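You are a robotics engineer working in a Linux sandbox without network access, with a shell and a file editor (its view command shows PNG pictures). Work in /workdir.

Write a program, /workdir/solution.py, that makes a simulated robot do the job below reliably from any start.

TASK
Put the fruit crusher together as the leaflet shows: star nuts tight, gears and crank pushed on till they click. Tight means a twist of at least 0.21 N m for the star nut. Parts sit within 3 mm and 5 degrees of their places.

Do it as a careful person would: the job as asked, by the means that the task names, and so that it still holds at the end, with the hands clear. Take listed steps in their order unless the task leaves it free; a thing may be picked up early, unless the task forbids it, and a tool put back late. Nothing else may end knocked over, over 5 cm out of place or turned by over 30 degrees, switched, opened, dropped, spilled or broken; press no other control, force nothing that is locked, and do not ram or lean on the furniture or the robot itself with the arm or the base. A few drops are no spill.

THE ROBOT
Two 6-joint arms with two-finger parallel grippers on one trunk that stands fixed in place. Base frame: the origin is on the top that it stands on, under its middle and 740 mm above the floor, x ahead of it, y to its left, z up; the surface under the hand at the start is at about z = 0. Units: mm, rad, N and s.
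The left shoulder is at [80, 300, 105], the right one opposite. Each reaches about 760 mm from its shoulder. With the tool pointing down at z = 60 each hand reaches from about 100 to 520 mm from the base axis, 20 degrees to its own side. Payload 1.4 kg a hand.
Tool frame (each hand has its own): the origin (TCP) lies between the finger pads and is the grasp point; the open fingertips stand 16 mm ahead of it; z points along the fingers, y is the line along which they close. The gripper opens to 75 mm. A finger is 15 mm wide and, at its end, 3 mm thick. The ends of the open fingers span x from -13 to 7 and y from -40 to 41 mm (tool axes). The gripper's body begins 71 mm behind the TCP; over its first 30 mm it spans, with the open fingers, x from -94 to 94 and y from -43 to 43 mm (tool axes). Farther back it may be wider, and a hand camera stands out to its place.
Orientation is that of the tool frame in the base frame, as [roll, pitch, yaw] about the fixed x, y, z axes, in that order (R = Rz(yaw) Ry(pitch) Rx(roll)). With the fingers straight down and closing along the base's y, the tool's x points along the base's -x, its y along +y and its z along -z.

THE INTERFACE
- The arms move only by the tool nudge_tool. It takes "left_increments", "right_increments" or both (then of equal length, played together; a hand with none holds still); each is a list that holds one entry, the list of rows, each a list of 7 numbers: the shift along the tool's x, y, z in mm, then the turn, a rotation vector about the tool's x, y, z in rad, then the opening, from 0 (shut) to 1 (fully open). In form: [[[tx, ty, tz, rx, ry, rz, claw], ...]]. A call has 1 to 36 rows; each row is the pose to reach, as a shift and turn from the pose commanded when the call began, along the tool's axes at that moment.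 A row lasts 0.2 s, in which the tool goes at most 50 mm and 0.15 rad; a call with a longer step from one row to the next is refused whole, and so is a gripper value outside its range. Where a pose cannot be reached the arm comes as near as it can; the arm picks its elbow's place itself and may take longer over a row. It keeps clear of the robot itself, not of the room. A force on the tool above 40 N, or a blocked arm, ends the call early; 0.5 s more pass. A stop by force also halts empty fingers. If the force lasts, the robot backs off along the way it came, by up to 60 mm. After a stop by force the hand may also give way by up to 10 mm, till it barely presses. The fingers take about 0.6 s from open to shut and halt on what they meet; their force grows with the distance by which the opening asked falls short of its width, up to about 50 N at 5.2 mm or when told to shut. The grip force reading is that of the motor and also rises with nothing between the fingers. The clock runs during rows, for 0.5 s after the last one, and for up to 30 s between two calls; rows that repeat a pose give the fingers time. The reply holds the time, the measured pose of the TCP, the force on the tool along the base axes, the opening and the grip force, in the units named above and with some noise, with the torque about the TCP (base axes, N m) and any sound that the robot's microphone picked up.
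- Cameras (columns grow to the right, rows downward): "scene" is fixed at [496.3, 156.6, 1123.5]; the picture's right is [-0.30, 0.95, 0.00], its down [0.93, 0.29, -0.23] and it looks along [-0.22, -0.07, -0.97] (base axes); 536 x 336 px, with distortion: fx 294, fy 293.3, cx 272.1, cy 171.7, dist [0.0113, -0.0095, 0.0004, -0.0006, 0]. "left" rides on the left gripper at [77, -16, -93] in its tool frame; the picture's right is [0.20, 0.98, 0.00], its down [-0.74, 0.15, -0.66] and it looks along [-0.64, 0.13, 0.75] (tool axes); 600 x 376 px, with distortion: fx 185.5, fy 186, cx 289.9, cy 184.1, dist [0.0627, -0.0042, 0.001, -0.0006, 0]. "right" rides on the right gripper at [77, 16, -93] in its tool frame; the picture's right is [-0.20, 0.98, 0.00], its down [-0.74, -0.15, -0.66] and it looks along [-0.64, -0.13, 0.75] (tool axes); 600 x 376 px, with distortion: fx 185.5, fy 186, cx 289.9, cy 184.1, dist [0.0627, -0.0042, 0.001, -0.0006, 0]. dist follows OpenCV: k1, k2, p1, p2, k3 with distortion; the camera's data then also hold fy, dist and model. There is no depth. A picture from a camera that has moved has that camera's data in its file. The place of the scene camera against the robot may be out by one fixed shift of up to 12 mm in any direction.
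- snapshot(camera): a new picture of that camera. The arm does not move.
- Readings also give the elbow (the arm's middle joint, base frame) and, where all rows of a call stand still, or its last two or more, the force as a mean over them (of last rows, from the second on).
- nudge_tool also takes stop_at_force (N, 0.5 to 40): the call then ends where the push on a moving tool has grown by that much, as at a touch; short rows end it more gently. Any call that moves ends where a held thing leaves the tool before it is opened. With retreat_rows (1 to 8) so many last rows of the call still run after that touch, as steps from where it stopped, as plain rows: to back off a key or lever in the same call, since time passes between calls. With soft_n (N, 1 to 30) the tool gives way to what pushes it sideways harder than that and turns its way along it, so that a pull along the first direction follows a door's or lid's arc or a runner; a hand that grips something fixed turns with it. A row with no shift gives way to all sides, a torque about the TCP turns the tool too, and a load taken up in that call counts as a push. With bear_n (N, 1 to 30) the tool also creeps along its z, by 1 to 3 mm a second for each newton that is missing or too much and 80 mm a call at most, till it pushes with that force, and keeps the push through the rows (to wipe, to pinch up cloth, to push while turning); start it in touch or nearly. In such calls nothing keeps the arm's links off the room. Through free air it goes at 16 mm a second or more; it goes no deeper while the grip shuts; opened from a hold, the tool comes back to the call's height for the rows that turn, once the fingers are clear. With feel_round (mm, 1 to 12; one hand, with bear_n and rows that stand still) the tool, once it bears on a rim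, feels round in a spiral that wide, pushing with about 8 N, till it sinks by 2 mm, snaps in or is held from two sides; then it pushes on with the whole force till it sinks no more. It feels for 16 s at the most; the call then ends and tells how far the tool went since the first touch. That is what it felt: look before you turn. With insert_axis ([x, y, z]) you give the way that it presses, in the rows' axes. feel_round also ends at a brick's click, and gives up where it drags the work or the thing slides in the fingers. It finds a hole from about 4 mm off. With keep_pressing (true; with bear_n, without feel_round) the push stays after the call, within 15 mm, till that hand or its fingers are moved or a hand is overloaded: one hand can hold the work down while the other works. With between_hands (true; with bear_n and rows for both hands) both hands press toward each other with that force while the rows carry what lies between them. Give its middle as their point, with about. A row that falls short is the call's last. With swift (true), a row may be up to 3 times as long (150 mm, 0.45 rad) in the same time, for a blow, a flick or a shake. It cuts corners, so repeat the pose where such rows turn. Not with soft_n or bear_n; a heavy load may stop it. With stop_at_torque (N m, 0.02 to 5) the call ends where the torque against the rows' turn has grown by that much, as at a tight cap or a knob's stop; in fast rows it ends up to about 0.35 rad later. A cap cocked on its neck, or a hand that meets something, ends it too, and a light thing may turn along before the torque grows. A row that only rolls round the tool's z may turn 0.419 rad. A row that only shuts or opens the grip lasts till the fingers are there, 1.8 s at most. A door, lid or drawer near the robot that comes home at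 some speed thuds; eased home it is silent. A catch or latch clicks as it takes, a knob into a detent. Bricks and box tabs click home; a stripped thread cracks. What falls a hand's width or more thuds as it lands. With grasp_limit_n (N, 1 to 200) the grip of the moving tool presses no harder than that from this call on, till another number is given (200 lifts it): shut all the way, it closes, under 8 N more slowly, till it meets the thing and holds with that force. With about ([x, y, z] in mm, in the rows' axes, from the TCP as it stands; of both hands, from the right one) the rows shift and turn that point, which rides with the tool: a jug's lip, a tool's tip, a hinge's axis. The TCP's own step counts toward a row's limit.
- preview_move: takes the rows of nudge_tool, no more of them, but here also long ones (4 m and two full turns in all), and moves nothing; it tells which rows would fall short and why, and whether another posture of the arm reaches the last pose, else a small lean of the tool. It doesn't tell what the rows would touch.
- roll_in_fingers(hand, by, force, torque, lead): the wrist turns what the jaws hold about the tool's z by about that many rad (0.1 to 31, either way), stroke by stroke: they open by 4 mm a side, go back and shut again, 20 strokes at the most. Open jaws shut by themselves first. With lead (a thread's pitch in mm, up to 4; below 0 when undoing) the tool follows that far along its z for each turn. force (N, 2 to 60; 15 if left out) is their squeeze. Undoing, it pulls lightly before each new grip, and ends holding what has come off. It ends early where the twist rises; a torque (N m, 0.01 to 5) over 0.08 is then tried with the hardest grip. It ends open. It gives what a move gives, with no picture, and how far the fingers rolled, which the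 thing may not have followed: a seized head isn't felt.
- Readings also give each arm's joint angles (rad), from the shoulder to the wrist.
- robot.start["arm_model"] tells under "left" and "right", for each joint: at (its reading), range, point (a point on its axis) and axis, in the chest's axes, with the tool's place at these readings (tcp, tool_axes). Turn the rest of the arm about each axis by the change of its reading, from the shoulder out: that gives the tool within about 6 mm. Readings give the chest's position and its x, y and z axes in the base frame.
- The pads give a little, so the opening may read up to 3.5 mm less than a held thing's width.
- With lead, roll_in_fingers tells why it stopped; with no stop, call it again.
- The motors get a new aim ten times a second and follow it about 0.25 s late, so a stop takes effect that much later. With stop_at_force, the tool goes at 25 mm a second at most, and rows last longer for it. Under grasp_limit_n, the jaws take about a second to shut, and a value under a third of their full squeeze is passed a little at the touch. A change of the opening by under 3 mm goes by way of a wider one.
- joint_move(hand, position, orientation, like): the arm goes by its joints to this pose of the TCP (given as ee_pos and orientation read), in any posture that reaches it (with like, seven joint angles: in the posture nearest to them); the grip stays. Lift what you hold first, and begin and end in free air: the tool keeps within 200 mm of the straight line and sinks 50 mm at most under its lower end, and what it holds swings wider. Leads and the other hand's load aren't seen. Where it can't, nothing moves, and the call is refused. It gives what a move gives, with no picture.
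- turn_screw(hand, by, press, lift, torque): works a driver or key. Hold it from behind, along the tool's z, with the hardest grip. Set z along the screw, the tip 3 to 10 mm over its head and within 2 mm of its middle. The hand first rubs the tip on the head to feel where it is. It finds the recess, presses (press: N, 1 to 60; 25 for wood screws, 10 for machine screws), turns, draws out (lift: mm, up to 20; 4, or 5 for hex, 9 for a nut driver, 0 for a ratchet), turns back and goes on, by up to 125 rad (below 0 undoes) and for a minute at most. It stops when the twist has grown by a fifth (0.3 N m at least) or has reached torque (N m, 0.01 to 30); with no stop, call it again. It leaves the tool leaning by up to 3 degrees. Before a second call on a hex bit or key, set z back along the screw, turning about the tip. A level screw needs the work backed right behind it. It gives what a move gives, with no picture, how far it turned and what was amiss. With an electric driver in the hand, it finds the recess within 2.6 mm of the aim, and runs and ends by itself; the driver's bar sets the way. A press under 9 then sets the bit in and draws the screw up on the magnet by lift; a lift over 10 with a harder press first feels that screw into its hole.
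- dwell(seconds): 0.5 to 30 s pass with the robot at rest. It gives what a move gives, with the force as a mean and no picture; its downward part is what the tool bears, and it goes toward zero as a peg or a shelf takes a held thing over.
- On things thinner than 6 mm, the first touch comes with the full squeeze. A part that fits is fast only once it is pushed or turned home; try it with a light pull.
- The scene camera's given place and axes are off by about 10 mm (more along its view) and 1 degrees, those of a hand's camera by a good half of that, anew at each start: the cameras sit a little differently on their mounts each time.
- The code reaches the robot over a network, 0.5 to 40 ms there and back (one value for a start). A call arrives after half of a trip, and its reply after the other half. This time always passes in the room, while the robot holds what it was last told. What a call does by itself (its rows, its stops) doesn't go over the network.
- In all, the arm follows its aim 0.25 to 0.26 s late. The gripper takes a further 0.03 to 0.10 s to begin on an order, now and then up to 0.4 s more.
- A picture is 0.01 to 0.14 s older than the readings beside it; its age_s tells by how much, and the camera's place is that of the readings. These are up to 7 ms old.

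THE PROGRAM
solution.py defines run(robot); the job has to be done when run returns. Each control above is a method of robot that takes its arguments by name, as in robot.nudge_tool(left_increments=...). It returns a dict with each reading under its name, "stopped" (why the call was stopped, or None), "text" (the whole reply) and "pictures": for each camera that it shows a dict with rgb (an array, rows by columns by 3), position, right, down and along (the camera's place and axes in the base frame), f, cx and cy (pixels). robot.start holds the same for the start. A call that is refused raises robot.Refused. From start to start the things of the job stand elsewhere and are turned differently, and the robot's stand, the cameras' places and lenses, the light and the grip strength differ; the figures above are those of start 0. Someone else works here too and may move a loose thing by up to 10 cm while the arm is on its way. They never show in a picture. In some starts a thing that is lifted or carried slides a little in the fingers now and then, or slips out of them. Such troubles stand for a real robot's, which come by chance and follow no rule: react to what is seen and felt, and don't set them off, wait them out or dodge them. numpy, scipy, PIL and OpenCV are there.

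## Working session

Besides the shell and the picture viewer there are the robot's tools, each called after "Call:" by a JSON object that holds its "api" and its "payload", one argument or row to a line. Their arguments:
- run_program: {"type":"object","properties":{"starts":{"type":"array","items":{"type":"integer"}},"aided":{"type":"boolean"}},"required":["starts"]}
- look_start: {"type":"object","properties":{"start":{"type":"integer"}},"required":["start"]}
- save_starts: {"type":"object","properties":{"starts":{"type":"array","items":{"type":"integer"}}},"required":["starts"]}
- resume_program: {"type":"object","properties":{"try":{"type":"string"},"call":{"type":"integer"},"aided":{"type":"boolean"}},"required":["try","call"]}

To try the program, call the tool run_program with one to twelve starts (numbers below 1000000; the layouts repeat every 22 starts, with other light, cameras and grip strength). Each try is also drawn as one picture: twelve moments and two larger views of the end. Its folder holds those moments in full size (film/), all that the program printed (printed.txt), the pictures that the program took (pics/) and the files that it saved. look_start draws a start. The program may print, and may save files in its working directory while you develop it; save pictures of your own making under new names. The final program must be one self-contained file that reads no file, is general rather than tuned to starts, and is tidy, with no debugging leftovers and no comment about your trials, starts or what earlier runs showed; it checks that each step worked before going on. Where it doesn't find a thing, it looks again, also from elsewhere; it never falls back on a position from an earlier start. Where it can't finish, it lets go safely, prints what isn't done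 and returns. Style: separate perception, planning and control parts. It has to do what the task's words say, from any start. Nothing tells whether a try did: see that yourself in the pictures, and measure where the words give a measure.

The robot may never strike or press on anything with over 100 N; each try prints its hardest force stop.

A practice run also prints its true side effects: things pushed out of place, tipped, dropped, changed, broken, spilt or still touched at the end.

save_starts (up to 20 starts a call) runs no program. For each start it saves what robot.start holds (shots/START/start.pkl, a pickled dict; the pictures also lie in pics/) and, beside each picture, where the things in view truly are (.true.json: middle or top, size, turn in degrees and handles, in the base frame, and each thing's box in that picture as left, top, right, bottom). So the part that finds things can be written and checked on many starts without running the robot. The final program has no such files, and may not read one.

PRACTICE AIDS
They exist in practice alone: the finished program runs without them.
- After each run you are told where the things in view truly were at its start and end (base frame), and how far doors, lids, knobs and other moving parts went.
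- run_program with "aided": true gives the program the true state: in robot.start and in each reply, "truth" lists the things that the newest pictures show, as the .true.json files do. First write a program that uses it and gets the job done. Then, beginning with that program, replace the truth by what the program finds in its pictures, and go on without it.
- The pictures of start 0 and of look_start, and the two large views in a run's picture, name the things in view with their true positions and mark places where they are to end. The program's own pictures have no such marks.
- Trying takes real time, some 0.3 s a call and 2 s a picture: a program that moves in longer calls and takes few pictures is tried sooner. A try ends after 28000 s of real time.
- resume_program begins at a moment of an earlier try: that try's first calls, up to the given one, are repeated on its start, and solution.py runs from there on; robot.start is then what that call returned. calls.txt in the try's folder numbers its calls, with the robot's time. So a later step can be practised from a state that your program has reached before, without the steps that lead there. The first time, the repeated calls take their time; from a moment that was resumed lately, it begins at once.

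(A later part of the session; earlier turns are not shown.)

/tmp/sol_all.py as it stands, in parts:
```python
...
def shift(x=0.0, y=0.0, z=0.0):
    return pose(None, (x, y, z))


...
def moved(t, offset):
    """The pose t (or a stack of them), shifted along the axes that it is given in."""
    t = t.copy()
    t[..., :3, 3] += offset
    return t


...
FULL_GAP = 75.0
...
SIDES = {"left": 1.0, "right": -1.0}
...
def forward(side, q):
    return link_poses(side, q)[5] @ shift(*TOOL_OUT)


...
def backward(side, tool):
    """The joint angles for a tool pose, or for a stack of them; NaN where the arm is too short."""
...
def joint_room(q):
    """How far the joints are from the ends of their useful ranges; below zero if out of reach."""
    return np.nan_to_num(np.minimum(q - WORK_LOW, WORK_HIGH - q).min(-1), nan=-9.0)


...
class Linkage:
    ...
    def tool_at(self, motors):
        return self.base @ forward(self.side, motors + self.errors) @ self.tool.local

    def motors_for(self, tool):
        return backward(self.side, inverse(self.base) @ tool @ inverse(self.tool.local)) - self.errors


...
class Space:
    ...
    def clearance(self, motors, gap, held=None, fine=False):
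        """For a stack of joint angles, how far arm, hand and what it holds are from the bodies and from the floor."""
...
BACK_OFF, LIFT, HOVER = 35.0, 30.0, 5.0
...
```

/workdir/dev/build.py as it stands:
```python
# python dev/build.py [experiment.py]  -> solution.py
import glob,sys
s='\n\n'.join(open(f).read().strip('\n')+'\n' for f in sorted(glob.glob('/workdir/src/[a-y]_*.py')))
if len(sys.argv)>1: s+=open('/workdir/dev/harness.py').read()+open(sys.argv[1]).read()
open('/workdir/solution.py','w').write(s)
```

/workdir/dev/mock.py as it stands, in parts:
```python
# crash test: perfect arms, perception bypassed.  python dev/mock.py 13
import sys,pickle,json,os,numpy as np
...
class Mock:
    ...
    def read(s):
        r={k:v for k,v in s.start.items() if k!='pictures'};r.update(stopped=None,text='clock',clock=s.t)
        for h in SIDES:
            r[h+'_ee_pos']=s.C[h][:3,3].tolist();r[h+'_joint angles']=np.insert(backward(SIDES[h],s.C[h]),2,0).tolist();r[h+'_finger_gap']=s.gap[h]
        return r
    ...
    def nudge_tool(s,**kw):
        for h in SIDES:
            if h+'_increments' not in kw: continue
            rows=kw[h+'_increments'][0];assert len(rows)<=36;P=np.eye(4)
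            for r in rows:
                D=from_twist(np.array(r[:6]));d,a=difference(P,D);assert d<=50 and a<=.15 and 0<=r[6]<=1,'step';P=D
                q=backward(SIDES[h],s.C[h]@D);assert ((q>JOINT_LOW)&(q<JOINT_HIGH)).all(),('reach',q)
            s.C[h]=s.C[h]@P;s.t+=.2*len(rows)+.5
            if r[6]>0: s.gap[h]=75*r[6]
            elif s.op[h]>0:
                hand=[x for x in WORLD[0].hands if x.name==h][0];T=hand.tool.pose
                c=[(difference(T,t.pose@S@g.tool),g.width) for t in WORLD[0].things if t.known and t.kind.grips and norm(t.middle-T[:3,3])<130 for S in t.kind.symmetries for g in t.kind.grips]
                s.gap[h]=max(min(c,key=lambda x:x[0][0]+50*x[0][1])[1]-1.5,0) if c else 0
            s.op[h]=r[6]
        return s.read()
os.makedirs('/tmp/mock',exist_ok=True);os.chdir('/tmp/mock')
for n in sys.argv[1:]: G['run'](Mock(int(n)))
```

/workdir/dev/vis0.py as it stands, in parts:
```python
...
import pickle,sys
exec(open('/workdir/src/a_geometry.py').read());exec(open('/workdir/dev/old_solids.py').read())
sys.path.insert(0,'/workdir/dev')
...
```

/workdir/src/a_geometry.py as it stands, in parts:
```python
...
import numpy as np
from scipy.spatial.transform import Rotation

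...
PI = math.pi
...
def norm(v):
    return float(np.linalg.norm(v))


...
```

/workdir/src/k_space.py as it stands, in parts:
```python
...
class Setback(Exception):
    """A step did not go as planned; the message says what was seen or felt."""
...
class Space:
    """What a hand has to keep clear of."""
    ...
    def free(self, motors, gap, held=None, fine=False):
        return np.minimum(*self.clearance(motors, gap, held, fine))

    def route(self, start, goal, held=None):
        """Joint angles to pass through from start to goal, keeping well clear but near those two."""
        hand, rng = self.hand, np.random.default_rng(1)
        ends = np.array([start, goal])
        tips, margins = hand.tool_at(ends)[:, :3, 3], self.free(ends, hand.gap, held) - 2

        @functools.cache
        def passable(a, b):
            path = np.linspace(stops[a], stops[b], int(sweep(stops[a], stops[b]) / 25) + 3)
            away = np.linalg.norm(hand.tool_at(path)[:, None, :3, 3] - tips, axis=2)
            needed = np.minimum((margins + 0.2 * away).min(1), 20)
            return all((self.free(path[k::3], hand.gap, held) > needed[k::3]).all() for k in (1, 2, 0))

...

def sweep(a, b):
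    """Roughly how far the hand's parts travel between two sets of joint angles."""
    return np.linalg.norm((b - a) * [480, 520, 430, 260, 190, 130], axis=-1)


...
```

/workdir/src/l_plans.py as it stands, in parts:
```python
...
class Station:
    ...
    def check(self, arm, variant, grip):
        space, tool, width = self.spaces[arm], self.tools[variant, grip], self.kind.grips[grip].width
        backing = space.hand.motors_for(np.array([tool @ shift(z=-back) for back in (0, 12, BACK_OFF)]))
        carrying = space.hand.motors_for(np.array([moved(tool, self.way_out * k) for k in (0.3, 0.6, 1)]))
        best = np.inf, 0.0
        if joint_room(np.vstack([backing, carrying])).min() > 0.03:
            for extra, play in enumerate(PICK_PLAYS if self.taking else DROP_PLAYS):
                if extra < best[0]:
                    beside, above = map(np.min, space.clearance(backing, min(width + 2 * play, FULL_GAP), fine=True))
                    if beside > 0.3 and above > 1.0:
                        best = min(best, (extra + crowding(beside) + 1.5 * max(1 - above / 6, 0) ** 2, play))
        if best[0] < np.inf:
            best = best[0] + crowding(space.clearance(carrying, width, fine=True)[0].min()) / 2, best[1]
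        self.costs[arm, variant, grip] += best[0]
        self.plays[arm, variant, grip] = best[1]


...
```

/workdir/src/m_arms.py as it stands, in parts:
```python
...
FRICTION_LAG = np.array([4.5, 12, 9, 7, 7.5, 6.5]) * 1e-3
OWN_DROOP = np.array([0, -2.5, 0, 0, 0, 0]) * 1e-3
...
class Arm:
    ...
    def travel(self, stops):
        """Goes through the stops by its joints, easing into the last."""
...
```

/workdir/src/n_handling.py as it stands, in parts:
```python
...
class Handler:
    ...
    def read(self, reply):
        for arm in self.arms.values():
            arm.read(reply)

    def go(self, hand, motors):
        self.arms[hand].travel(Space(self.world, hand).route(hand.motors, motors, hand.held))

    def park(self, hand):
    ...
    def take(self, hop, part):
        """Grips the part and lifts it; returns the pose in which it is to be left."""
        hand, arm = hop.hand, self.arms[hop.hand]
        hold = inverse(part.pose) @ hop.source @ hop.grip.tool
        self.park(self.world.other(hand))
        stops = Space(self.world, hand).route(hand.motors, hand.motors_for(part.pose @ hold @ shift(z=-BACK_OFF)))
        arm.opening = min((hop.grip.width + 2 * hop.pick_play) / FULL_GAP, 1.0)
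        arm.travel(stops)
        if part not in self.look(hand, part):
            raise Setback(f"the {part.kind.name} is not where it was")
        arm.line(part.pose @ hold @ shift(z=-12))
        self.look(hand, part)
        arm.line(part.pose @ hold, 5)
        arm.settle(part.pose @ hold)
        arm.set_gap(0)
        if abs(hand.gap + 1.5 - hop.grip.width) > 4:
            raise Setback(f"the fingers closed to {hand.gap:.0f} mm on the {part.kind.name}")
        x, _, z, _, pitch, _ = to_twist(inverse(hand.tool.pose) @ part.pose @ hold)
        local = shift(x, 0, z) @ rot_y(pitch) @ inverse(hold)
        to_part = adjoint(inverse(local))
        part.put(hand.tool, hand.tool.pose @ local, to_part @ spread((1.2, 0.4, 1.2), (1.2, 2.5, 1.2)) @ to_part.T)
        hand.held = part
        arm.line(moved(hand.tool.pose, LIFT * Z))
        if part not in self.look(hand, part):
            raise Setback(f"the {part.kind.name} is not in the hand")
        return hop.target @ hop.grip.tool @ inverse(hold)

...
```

```bash
cd /workdir; cat > dev/ed.py <<'E'
def sub(f,a,b):
    f='/workdir/'+f;s=open(f).read();assert s.count(a)==1,(f,s.count(a),a);open(f,'w').write(s.replace(a,b))
def cut(f,a,b,new):
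    f='/workdir/'+f;s=open(f).read();assert s.count(a)==1,(f,s.count(a),a);i=s.index(a);j=s.index(b,i) if b else len(s);open(f,'w').write(s[:i]+new+s[j:])
E
cd dev; python - <<'E'
from ed import *
f='src/k_space.py'
sub(f,"def route(self, start, goal, held=None):","def route(self, start, goal, gap, held=None):")
sub(f,"self.free(ends, hand.gap, held) - 2","self.free(ends, gap, held) - 2")
sub(f,'''            needed = np.minimum((margins + 0.2 * away).min(1), 20)
            return all((self.free(path[k::3], hand.gap, held)''','''            needed = np.minimum((margins + (0.2 if (a in ups) != (b in ups) or max(a, b) > downs[-1] else 0.02) * away).min(1), 20)
            return all((self.free(path[k::3], gap, held)''')
f='src/n_handling.py'
sub(f,'''    def go(self, hand, motors):
        self.arms[hand].travel(Space(self.world, hand).route(hand.motors, motors, hand.held))
''','''    def go(self, hand, motors, gap=FULL_GAP):
        """Moves through free air; empty fingers open to the gap on the way."""
        arm = self.arms[hand]
        stops = Space(self.world, hand).route(hand.motors, motors, hand.gap if hand.held else gap, hand.held)
        if not hand.held:
            arm.opening = min(gap / FULL_GAP, 1.0)
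        arm.travel(stops)
''')
cut(f,"        stops = Space(self.world, hand).route(hand.motors, hand.motors_for(part.pose","        if part not in",'''        self.go(hand, hand.motors_for(part.pose @ hold @ shift(z=-BACK_OFF)), hop.grip.width + 2 * hop.pick_play)
''')
f='dev/mock.py'
sub(f,"s.t=0;","s.t=0;s.q={h:backward(SIDES[h],s.C[h]) for h in SIDES};")
sub(f,"r[h+'_ee_pos']=s.C[h][:3,3].tolist();r[h+'_joint angles']=np.insert(backward(SIDES[h],s.C[h]),2,0).tolist()","r[h+'_ee_pos']=forward(SIDES[h],s.q[h])[:3,3].tolist();r[h+'_joint angles']=np.insert(s.q[h],2,0).tolist()")
sub(f,"('reach',q)\n","('reach',q)\n                s.q[h]=np.clip(s.q[h],q-OWN_DROOP-FRICTION_LAG,q-OWN_DROOP+FRICTION_LAG)\n")
E
cd ..; export OMP_NUM_THREADS=1 OPENBLAS_NUM_THREADS=1; python dev/build.py dev/x1.py; python dev/mock.py 13 12 8 15; grep -v ' p[0-9]' /tmp/mock/log.txt | tail -14
```

```text
Traceback (most recent call last):
  File "/workdir/solution.py", line 1801, in run
    try: main(Spy(robot))
         ~~~~^^^^^^^^^^^^
  File "/workdir/solution.py", line 1822, in main
    H.go(hand, hand.motors_for(at(seat.travel + 20))); H.look(hand, part); log('hover', off(), truth_near(part))
    ~~~~^^^^^^^^^^^^^^^^^^^^^^^^^^^^^^^^^^^^^^^^^^^^^
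  File "/workdir/solution.py", line 1674, in go
    stops = Space(self.world, hand).route(hand.motors, motors, hand.gap if hand.held else gap, hand.held)
  File "/workdir/solution.py", line 1319, in route
    raise Setback(f"no free way for the {hand.name} arm")
sol.Setback: no free way for the left arm

clock 78 cpu 3 {'calls': 52, 'pics': 20}
clock 122 cpu 4 {'calls': 137, 'pics': 53}
Traceback (most recent call last):
  File "/workdir/solution.py", line 1801, in run
    try: main(Spy(robot))
         ~~~~^^^^^^^^^^^^
  File "/workdir/solution.py", line 1822, in main
    H.go(hand, hand.motors_for(at(seat.travel + 20))); H.look(hand, part); log('hover', off(), truth_near(part))
    ~~~~^^^^^^^^^^^^^^^^^^^^^^^^^^^^^^^^^^^^^^^^^^^^^
  File "/workdir/solution.py", line 1674, in go
    stops = Space(self.world, hand).route(hand.motors, motors, hand.gap if hand.held else gap, hand.held)
  File "/workdir/solution.py", line 1319, in route
    raise Setback(f"no free way for the {hand.name} arm")
sol.Setback: no free way for the right arm

clock 93 cpu 4 {'calls': 207, 'pics': 81}
ile "/workdir/solution.py", line 1801, in run
    try: main(Spy(robot))
         ~~~~^^^^^^^^^^^^
  File "/workdir/solution.py", line 1819, in main
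    goal = inverse(F0) @ H.take(hop, part); log('gap', hand.gap, 'inhand', tw(inverse(hop.grip.tool), part.local), truth_near(part))
                         ~~~~~~^^^^^^^^^^^
  File "/workdir/solution.py", line 1698, in take
    self.go(hand, hand.motors_for(part.pose @ hold @ shift(z=-BACK_OFF)), hop.grip.width + 2 * hop.pick_play)
    ~~~~~~~^^^^^^^^^^^^^^^^^^^^^^^^^^^^^^^^^^^^^^^^^^^^^^^^^^^^^^^^^^^^^^^^^^^^^^^^^^^^^^^^^^^^^^^^^^^^^^^^^^
  File "/workdir/solution.py", line 1674, in go
    stops = Space(self.world, hand).route(hand.motors, motors, hand.gap if hand.held else gap, hand.held)
  File "/workdir/solution.py", line 1319, in route
    raise Setback(f"no free way for the {hand.name} arm")
sol.Setback: no free way for the right arm

clock 105 cpu 4 {'calls': 290, 'pics': 114}
    try: main(Spy(robot))
         ~~~~^^^^^^^^^^^^
  File "/workdir/solution.py", line 1819, in main
    goal = inverse(F0) @ H.take(hop, part); log('gap', hand.gap, 'inhand', tw(inverse(hop.grip.tool), part.local), truth_near(part))
                         ~~~~~~^^^^^^^^^^^
  File "/workdir/solution.py", line 1698, in take
    self.go(hand, hand.motors_for(part.pose @ hold @ shift(z=-BACK_OFF)), hop.grip.width + 2 * hop.pick_play)
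    ~~~~~~~^^^^^^^^^^^^^^^^^^^^^^^^^^^^^^^^^^^^^^^^^^^^^^^^^^^^^^^^^^^^^^^^^^^^^^^^^^^^^^^^^^^^^^^^^^^^^^^^^^
  File "/workdir/solution.py", line 1674, in go
    stops = Space(self.world, hand).route(hand.motors, motors, hand.gap if hand.held else gap, hand.held)
  File "/workdir/solution.py", line 1319, in route
    raise Setback(f"no free way for the {hand.name} arm")
sol.Setback: no free way for the right arm
```

```bash
cd /workdir; export OMP_NUM_THREADS=1 OPENBLAS_NUM_THREADS=1; cat > /tmp/dbg.py <<'E'
import sys
src=open('/workdir/dev/mock.py').read().replace("os.makedirs('/tmp/mock'","""_r=Space.route
def route(s,a,b,gap,held=None):
    try: return _r(s,a,b,gap,held)
    except Setback:
        np.set_printoptions(precision=2);h=s.hand
        print('ends',a,b,h.tool_at(a)[:3,3],h.tool_at(b)[:3,3],s.clearance(np.array([a,b]),gap,held))
        for q in (a,b):
            for up in (40,90,150):
                u=h.motors_for(moved(h.tool_at(q),up*Z));print(up,joint_room(u),s.free(np.linspace(q,u,6),gap,held) if joint_room(u)>-1 else '')
            for an in (.15,.35,.6): u=q-an*np.eye(6)[1];print(an,joint_room(u),s.free(np.linspace(q,u,6),gap,held))
        raise SystemExit
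Space.route=route
os.makedirs('/tmp/mock'""")
exec(src)
E
python /tmp/dbg.py 13; python /tmp/dbg.py 15
```

```text
ends [ 0.68  0.83  0.87  1.17  1.1  -1.06] [ 0.59 -0.24  1.92  0.99  1.85  0.52] [430.66 -49.77  65.37] [307.96 166.15 157.34] (array([23.01, 20.  ]), array([ 32.26, 124.3 ]))
40 0.03591559748172046 [23.01 23.78 24.16 24.16 23.77 23.01]
90 -9.0 
150 -9.0 
0.15 0.3159141460828574 [23.01 21.88 19.27 16.58 13.81 12.92]
0.35 0.3159141460828574 [23.01 18.38 12.08 17.73 22.86 27.45]
0.6 0.3159141460828574 [23.01 13.81 19.99 28.06 30.   30.  ]
40 0.3870379804267634 [20.  28.1 30.  30.  30.  30. ]
90 0.18693916999380988 [20. 30. 30. 30. 30. 30.]
150 -0.09426784827742218 [20. 30. 30. 30. 30. 30.]
0.15 0.5421478271995668 [20.   27.44 30.   30.   30.   30.  ]
0.35 0.5421478271995668 [20.   30.   30.   30.   26.47 21.75]
0.6 0.3604707206965687 [20.   30.   28.91 21.03 11.6   0.75]
ends [1.21 0.4  1.31 1.21 2.06 1.15] [0.63 0.76 1.09 1.02 2.19 1.14] [246.23  67.12 130.49] [498.2  -57.97  49.63] (array([7.37, 1.93]), array([101.56,  21.4 ]))
40 0.1550533351156822 [ 7.37  8.39 13.45 21.46 29.4  30.  ]
90 -0.12949211656795145 [ 7.37 16.87 28.89 27.   24.99 22.88]
150 -9.0 
0.15 0.3307781622126933 [ 7.37  9.62 19.58 30.   30.   30.  ]
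0.35 0.3307781622126933 [ 7.37 23.29 30.   30.   30.   30.  ]
0.6 0.3307781622126933 [ 7.37 30.   30.   30.   19.57  9.48]
40 0.3536893628628035 [ 1.93 -3.12 -3.67 -3.87 -1.3  -4.27]
90 -0.01228754257024478 [ 1.93 -4.2  -4.96 -0.29  5.08 13.95]
150 -9.0 
0.15 0.5169674620616138 [ 1.93 -1.39 -3.72 -4.09 -3.45  1.17]
0.35 0.5169674620616138 [ 1.93 -2.83 -0.11 15.69 27.84 30.  ]
0.6 0.5169674620616138 [ 1.93 -3.45 25.31 30.   30.   30.  ]
```

```bash
cd /workdir/dev; python - <<'E'
from ed import *
f='src/k_space.py'
cut(f,"    def route(self","def sweep",'''    def route(self, start, goal, gap, held=None):
        """Joint angles to pass through from start to goal, keeping well clear except near those two."""
        hand, rng, ends = self.hand, np.random.default_rng(1), np.array([start, goal])
        tips, margins = hand.tool_at(ends)[:, :3, 3], self.free(ends, gap, held) - 2

        def clear(motors, slope):
            away = np.linalg.norm(hand.tool_at(motors)[:, None, :3, 3] - tips, axis=2)
            return self.free(motors, gap, held) > np.minimum((margins + slope * away).min(1), 12 + 40 * slope)

        @functools.cache
        def passable(a, b, slope):
            path = np.linspace(stops[a], stops[b], int(sweep(stops[a], stops[b]) / 20) + 5)[1:-1]
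            return all(clear(path[k::3], slope).all() for k in (1, 2, 0))

        stops = [start, goal]
        for end in ends:
            tool = hand.tool_at(end)
            stops += [hand.motors_for(moved(tool @ shift(z=-back), up * Z)) for back in (0, 40) for up in (30, 70, 130)]
            stops += [end - angle * np.eye(6)[1] for angle in (0.15, 0.35, 0.6)]
        middle = ends.mean(0) * [1, 0, 0, 0, 0, 1] + [0, -0.1, 1.3, 1.2, PI / 2, 0]
        stops += list(middle + np.linspace(0, 1, 14)[:, None] * rng.normal(0, [0.6, 0.3, 0.3, 0.2, 0.4, 0.6], (14, 6)))
        stops = np.array(stops[:2] + [stop for stop in stops[2:] if joint_room(stop) > -0.02])
        for slope in (0.2, 0.08, 0.01):
            lengths = sweep(stops[:, None], stops) + 150
            if not passable(0, 1, slope):
                lengths[:, 2 + np.flatnonzero(~clear(stops[2:], slope))] = np.inf
            for _ in range(60):
                before, way = dijkstra(lengths, indices=0, return_predecessors=True)[1], [1]
                while way[0] > 0:
                    way.insert(0, before[way[0]])
                if way[0] < 0:
                    break
                blocked = next((leg for leg in zip(way, way[1:]) if not passable(*leg, slope)), None)
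                if not blocked:
                    return list(stops[way[1:]])
                lengths[blocked] = np.inf
        raise Setback(f"no free way for the {hand.name} arm")


''')
sub('src/a_geometry.py',"from scipy.spatial","from scipy.sparse.csgraph import dijkstra\nfrom scipy.spatial")
f='src/l_plans.py'
sub(f,'''        backing = space.hand.motors_for(np.array([tool @ shift(z=-back) for back in (0, 12, BACK_OFF)]))
''','''        backing = space.hand.motors_for(np.array([moved(tool @ shift(z=-back), up * Z)
                                                  for back, up in ((0, 0), (12, 0), (BACK_OFF, 0), (BACK_OFF, 25))]))
''')
sub(f,"        if joint_room(np.vstack([backing, carrying])).min() > 0.03:","        if joint_room(np.vstack([backing[:3], carrying])).min() > 0.03 and joint_room(backing[3]) > -0.1:")
E
cd ..; export OMP_NUM_THREADS=1 OPENBLAS_NUM_THREADS=1; python dev/build.py dev/x1.py; python dev/mock.py 13 12 8 15 18 1 5; grep -v ' p[0-9]' /tmp/mock/log.txt | tail -14
```

```text
clock 154 cpu 4 {'calls': 108, 'pics': 41}
clock 121 cpu 3 {'calls': 193, 'pics': 74}
clock 147 cpu 5 {'calls': 300, 'pics': 115}
clock 111 cpu 3 {'calls': 385, 'pics': 148}
clock 168 cpu 4 {'calls': 511, 'pics': 197}
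clock 181 cpu 5 {'calls': 641, 'pics': 246}
clock 168 cpu 4 {'calls': 770, 'pics': 295}
 136.7 down [ 0.7  0.6 -2.3] [2.0, 0.3, 1.3]
 136.7 end [ 0.7  0.6 -2.3] None
 139.3 after [  0.6  -0.7  -2.3  -0.4   0.5 180. ] None
 139.3 == 4 bearing right [458. -20.  29.] grip [ 0.  -0.3 -1. ] [ 0.   5.8 21.9]
 149.1 gap 15.7 inhand [  0.    0.1   0.    0.   -0.  180. ] None
 153.6 hover [-0.1  1.3 57.8] None
 155.1 near [ 0.3  0.4 40.5] None
 156.0 settle [ 0.  -0.1 39.2] [ 4.5  9.1  9.  -7.   7.5  6.5]
 156.9 settle [ 0.  -0.  38.4] [ 4.5  9.5  9.  -7.   7.5  6.5]
 156.9 looked [ 0.  -0.  38.4] None [ 4.5  9.5  9.  -7.   7.5  6.5]
 158.8 pushed [ 0.5  0.5 28.3] [2.0, 0.3, 1.3]
 160.9 down [ 0.7  0.6 -2.4] [2.0, 0.3, 1.3]
 160.9 end [ 0.7  0.6 -2.4] None
 163.5 after [  0.6  -0.7  -2.4  -0.4   0.4 180. ] None
```

Call:
{"api": "run_program", "payload": {
  "starts": [12,13,5,8],
  "aided": true
}}

```text
start 12: the program ran to its end; ended at 141 s after 95 calls; force stops 0; side effects: none; picture: runs/009_start12/film.png
truly, at the start (base frame, mm): pulp dish middle [250.0, -140.0, 30.0], turned 90.0 degrees; bearing middle [485.0, -236.0, 29.0], turned -3.0 degrees; bearing middle [494.0, -93.0, 29.0], turned -154.0 degrees; bearing middle [484.0, -308.0, 29.0], turned 105.0 degrees; bearing middle [135.0, 35.0, 17.0], turned 61.0 degrees; long-shafted roller middle [214.0, 209.0, 32.0], turned 0.0 degrees; short-shafted roller middle [299.0, 200.0, 32.0], turned 0.0 degrees; hopper middle [258.0, -324.0, 46.0], turned 103.0 degrees; white gear middle [461.0, 14.0, 22.0], turned -137.0 degrees; black gear middle [472.0, 281.0, 22.0], turned 71.0 degrees; crank middle [450.0, 139.0, 38.0], turned -53.0 degrees; star nut middle [229.0, 430.0, 24.0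], turned -179.0 degrees; star nut middle [132.0, 170.0, 12.0], turned -108.0 degrees; crusher board middle [330.0, 20.0, 13.0], turned 90.0 degrees; crusher frame middle [290.0, 10.0, 70.0], turned 90.0 degrees; pink straining cloth middle [399.0, 729.0, 13.0], its own corners [[316.0, 848.0, 1.0], [301.0, 629.0, 2.0], [470.0, 603.0, 2.0], [475.0, 837.0, 1.0]], 37% lying open
truly, at the end (base frame, mm): pulp dish middle [291.0, 9.0, 38.0], turned 89.0 degrees; bearing middle [268.0, 66.0, 99.0], turned -90.0 degrees; bearing middle [494.0, -93.0, 29.0], turned -154.0 degrees; bearing middle [312.0, 66.0, 99.0], turned 90.0 degrees; bearing middle [135.0, 35.0, 17.0], turned 61.0 degrees; long-shafted roller middle [214.0, 209.0, 32.0], turned 0.0 degrees; short-shafted roller middle [299.0, 200.0, 32.0], turned 0.0 degrees; hopper middle [258.0, -324.0, 46.0], turned 103.0 degrees; white gear middle [461.0, 14.0, 22.0], turned -137.0 degrees; black gear middle [472.0, 281.0, 22.0], turned 71.0 degrees; crank middle [450.0, 139.0, 38.0], turned -53.0 degrees; star nut middle [229.0, 430.0, 24.0], turned -179.0 degrees; star nut middle [132.0, 170.0, 12.0], turned -108.0 degrees; pink straining cloth middle [399.0, 729.0, 13.0], its own corners [[316.0, 848.0, 1.0], [301.0, 629.0, 2.0], [470.0, 603.0, 2.0], [475.0, 837.0, 1.0]], 37% lying open
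clock 142 cpu 8 {'calls': 95, 'pics': 35}

start 13: the program ran to its end; ended at 174 s after 115 calls; force stops 0; side effects: none; picture: runs/009_start13/film.png
truly, at the start (base frame, mm): pulp dish middle [250.0, -40.0, 30.0], turned 90.0 degrees; bearing middle [325.0, -284.0, 29.0], turned 112.0 degrees; bearing middle [429.0, -53.0, 29.0], turned 167.0 degrees; bearing middle [367.0, -87.0, 29.0], turned 150.0 degrees; bearing middle [437.0, 37.0, 29.0], turned -105.0 degrees; long-shafted roller middle [214.0, 309.0, 32.0], turned 0.0 degrees; short-shafted roller middle [299.0, 300.0, 32.0], turned 0.0 degrees; hopper middle [280.0, -190.0, 46.0], turned 90.0 degrees; white gear middle [489.0, 108.0, 22.0], turned -39.0 degrees; black gear middle [403.0, 270.0, 22.0], turned -129.0 degrees; crank middle [318.0, 506.0, 38.0], turned -41.0 degrees; star nut middle [480.0, 213.0, 24.0], turned -137.0 degrees; star nut middle [166.0, 440.0, 24.0], turned 21.0 degrees; crusher board middle [330.0, 120.0, 13.0], turned 90.0 degrees; crusher frame middle [290.0, 110.0, 70.0], turned 90.0 degrees
truly, at the end (base frame, mm): pulp dish middle [289.0, 109.0, 38.0], turned 91.0 degrees; bearing middle [268.0, 54.0, 99.0], turned 92.0 degrees; bearing middle [312.0, 166.0, 99.0], turned -90.0 degrees; bearing middle [268.0, 166.0, 99.0], turned -91.0 degrees; bearing middle [437.0, 37.0, 29.0], turned -105.0 degrees; long-shafted roller middle [214.0, 309.0, 32.0], turned 0.0 degrees; short-shafted roller middle [299.0, 300.0, 32.0], turned 0.0 degrees; hopper middle [280.0, -189.0, 46.0], turned 91.0 degrees; white gear middle [489.0, 108.0, 22.0], turned -39.0 degrees; black gear middle [403.0, 270.0, 22.0], turned -129.0 degrees; crank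 middle [318.0, 506.0, 38.0], turned -41.0 degrees; star nut middle [480.0, 213.0, 24.0], turned -137.0 degrees; star nut middle [166.0, 440.0, 24.0], turned 21.0 degrees; crusher frame middle [290.0, 110.0, 70.0], turned 90.0 degrees; crusher board middle [330.0, 120.0, 13.0], turned 90.0 degrees
clock 174 cpu 9 {'calls': 115, 'pics': 41}

start 5: the program ran to its end; ended at 44 s after 27 calls; force stops 0; side effects: crusher dish is still touched; picture: runs/009_start5/film.png
truly, at the start (base frame, mm): pulp dish middle [250.0, -140.0, 30.0], turned 90.0 degrees; bearing middle [458.0, -20.0, 29.0], turned -25.0 degrees; bearing middle [491.0, -373.0, 29.0], turned -24.0 degrees; bearing middle [483.0, -163.0, 29.0], turned -105.0 degrees; bearing middle [410.0, -163.0, 29.0], turned -175.0 degrees; long-shafted roller middle [214.0, 209.0, 32.0], turned 0.0 degrees; short-shafted roller middle [299.0, 199.0, 32.0], turned 0.0 degrees; hopper middle [301.0, -384.0, 46.0], turned -11.0 degrees; white gear middle [502.0, 149.0, 20.0], turned -66.0 degrees; black gear middle [515.0, 317.0, 16.0], turned 102.0 degrees; crank middle [364.0, 204.0, 38.0], turned 73.0 degrees; star nut middle [474.0, 259.0, 24.0], turned 80.0 degrees; star nut middle [228.0, 422.0, 24.0], turned 73.0 degrees; crusher board middle [330.0, 20.0, 13.0], turned 90.0 degrees; crusher frame middle [290.0, 10.0, 70.0], turned 90.0 degrees; pink straining cloth middle [399.0, 729.0, 13.0], its own corners [[316.0, 848.0, 1.0], [301.0, 629.0, 2.0], [470.0, 603.0, 2.0], [475.0, 837.0, 1.0]], 37% lying open
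truly, at the end (base frame, mm): pulp dish middle [252.0, -139.0, 61.0], turned 90.0 degrees; bearing middle [458.0, -20.0, 29.0], turned -25.0 degrees; bearing middle [491.0, -373.0, 29.0], turned -24.0 degrees; bearing middle [483.0, -163.0, 29.0], turned -105.0 degrees; bearing middle [410.0, -163.0, 29.0], turned -175.0 degrees; long-shafted roller middle [214.0, 209.0, 32.0], turned 0.0 degrees; short-shafted roller middle [299.0, 199.0, 32.0], turned 0.0 degrees; hopper middle [301.0, -384.0, 46.0], turned -11.0 degrees; white gear middle [502.0, 149.0, 20.0], turned -66.0 degrees; black gear middle [515.0, 317.0, 16.0], turned 102.0 degrees; crank middle [364.0, 204.0, 38.0], turned 73.0 degrees; star nut middle [474.0, 259.0, 24.0], turned 80.0 degrees; star nut middle [228.0, 422.0, 24.0], turned 73.0 degrees; crusher frame middle [290.0, 10.0, 70.0], turned 90.0 degrees; crusher board middle [330.0, 20.0, 13.0], turned 90.0 degrees; pink straining cloth middle [399.0, 729.0, 13.0], its own corners [[316.0, 848.0, 1.0], [301.0, 629.0, 2.0], [470.0, 603.0, 2.0], [475.0, 837.0, 1.0]], 37% lying open
Traceback (most recent call last):
  File "solution.py", line 1809, in run
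    try: main(Spy(robot))
         ~~~~^^^^^^^^^^^^
  File "solution.py", line 1827, in main
    goal = inverse(F0) @ H.take(hop, part); log('gap', hand.gap, 'inhand', tw(inverse(hop.grip.tool), part.local), truth_near(part))
                         ~~~~~~^^^^^^^^^^^
  File "solution.py", line 1723, in take
    raise Setback(f"the {part.kind.name} is not in the hand")
<run_path>.Setback: the pulp dish is not in the hand

clock 44 cpu 2 {'calls': 27, 'pics': 11}

start 8: the program ran to its end; ended at 50 s after 29 calls; force stops 0; side effects: crusher dish is still touched; picture: runs/009_start8/film.png
truly, at the start (base frame, mm): pulp dish middle [250.0, -140.0, 30.0], turned 90.0 degrees; bearing middle [511.0, -234.0, 17.0], turned -153.0 degrees; bearing middle [432.0, 34.0, 29.0], turned -42.0 degrees; bearing middle [525.0, -306.0, 17.0], turned -5.0 degrees; bearing middle [473.0, -315.0, 29.0], turned 145.0 degrees; long-shafted roller middle [214.0, 209.0, 32.0], turned 0.0 degrees; short-shafted roller middle [299.0, 200.0, 32.0], turned 0.0 degrees; hopper middle [265.0, -321.0, 46.0], turned 76.0 degrees; white gear middle [420.0, 245.0, 22.0], turned -125.0 degrees; black gear middle [492.0, 275.0, 22.0], turned -64.0 degrees; crank middle [405.0, 322.0, 38.0], turned -9.0 degrees; star nut middle [295.0, 401.0, 24.0], turned -44.0 degrees; star nut middle [205.0, 430.0, 24.0], turned -154.0 degrees; crusher board middle [330.0, 20.0, 13.0], turned 90.0 degrees; crusher frame middle [290.0, 10.0, 70.0], turned 90.0 degrees; pink straining cloth middle [399.0, 729.0, 13.0], its own corners [[316.0, 848.0, 1.0], [301.0, 629.0, 2.0], [470.0, 603.0, 2.0], [475.0, 837.0, 1.0]], 37% lying open
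truly, at the end (base frame, mm): pulp dish middle [249.0, -139.0, 63.0], turned 91.0 degrees; bearing middle [511.0, -234.0, 17.0], turned -153.0 degrees; bearing middle [432.0, 34.0, 29.0], turned -42.0 degrees; bearing middle [525.0, -306.0, 17.0], turned -5.0 degrees; bearing middle [473.0, -315.0, 29.0], turned 145.0 degrees; long-shafted roller middle [214.0, 209.0, 32.0], turned 0.0 degrees; short-shafted roller middle [299.0, 200.0, 32.0], turned 0.0 degrees; hopper middle [265.0, -321.0, 46.0], turned 76.0 degrees; white gear middle [420.0, 245.0, 22.0], turned -125.0 degrees; black gear middle [492.0, 275.0, 22.0], turned -64.0 degrees; crank middle [405.0, 322.0, 38.0], turned -9.0 degrees; star nut middle [295.0, 401.0, 24.0], turned -44.0 degrees; star nut middle [205.0, 430.0, 24.0], turned -154.0 degrees; crusher frame middle [290.0, 10.0, 70.0], turned 90.0 degrees; crusher board middle [330.0, 20.0, 13.0], turned 90.0 degrees; fruit crusher leaflet middle [-187.0, 20.0, 233.0], turned 90.0 degrees
Traceback (most recent call last):
  File "solution.py", line 1809, in run
    try: main(Spy(robot))
         ~~~~^^^^^^^^^^^^
  File "solution.py", line 1827, in main
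    goal = inverse(F0) @ H.take(hop, part); log('gap', hand.gap, 'inhand', tw(inverse(hop.grip.tool), part.local), truth_near(part))
                         ~~~~~~^^^^^^^^^^^
  File "solution.py", line 1723, in take
    raise Setback(f"the {part.kind.name} is not in the hand")
<run_path>.Setback: the pulp dish is not in the hand

clock 50 cpu 3 {'calls': 29, 'pics': 11}
```

```bash
cd /workdir && ls && wc -l src/*.py dev/*.py && ls runs | tail -20
```

```text
dev
out
pics
runs
shots
solution.py
src
start0
   151 src/a_geometry.py
   183 src/b_solids.py
   125 src/c_models.py
   160 src/d_kinds.py
    88 src/e_kinematics.py
   145 src/f_belief.py
    55 src/g_world.py
   235 src/h_pictures.py
    70 src/i_eyes.py
   121 src/k_space.py
   187 src/l_plans.py
   129 src/m_arms.py
    71 src/n_handling.py
     5 dev/build.py
    16 dev/crops.py
     4 dev/ed.py
    27 dev/ex1.py
    31 dev/ex2.py
    39 dev/ex3.py
    45 dev/ex4.py
    18 dev/f1.py
     9 dev/f2.py
    14 dev/f3.py
    44 dev/f4.py
    12 dev/f5.py
    55 dev/f6.py
    61 dev/f7.py
    16 dev/g1.py
    23 dev/g2.py
     9 dev/g3.py
    18 dev/g4.py
    16 dev/g5.py
    40 dev/g6.py
     7 dev/g7.py
    49 dev/h1.py
    80 dev/harness.py
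    42 dev/kin.py
    24 dev/leaf.py
     7 dev/load.py
    40 dev/mock.py
    29 dev/mock0.py
    16 dev/mont.py
   129 dev/old_solids.py
    21 dev/p1.py
    21 dev/p2.py
    13 dev/sheet.py
    88 dev/survey_lib.py
    32 dev/t1.py
     7 dev/t2.py
    26 dev/t3.py
    13 dev/tri.py
   100 dev/vis0.py
    22 dev/worlds.py
    40 dev/x1.py
     8 dev/z.py
  3036 total
002_start1
003_start0
004_start0
005_start12
006_start12
006_start13
006_start17
007_start12
007_start13
007_start17
008_start12
008_start13
008_start17
008_start34
008_start35
008_start39
009_start12
009_start13
009_start5
009_start8
```

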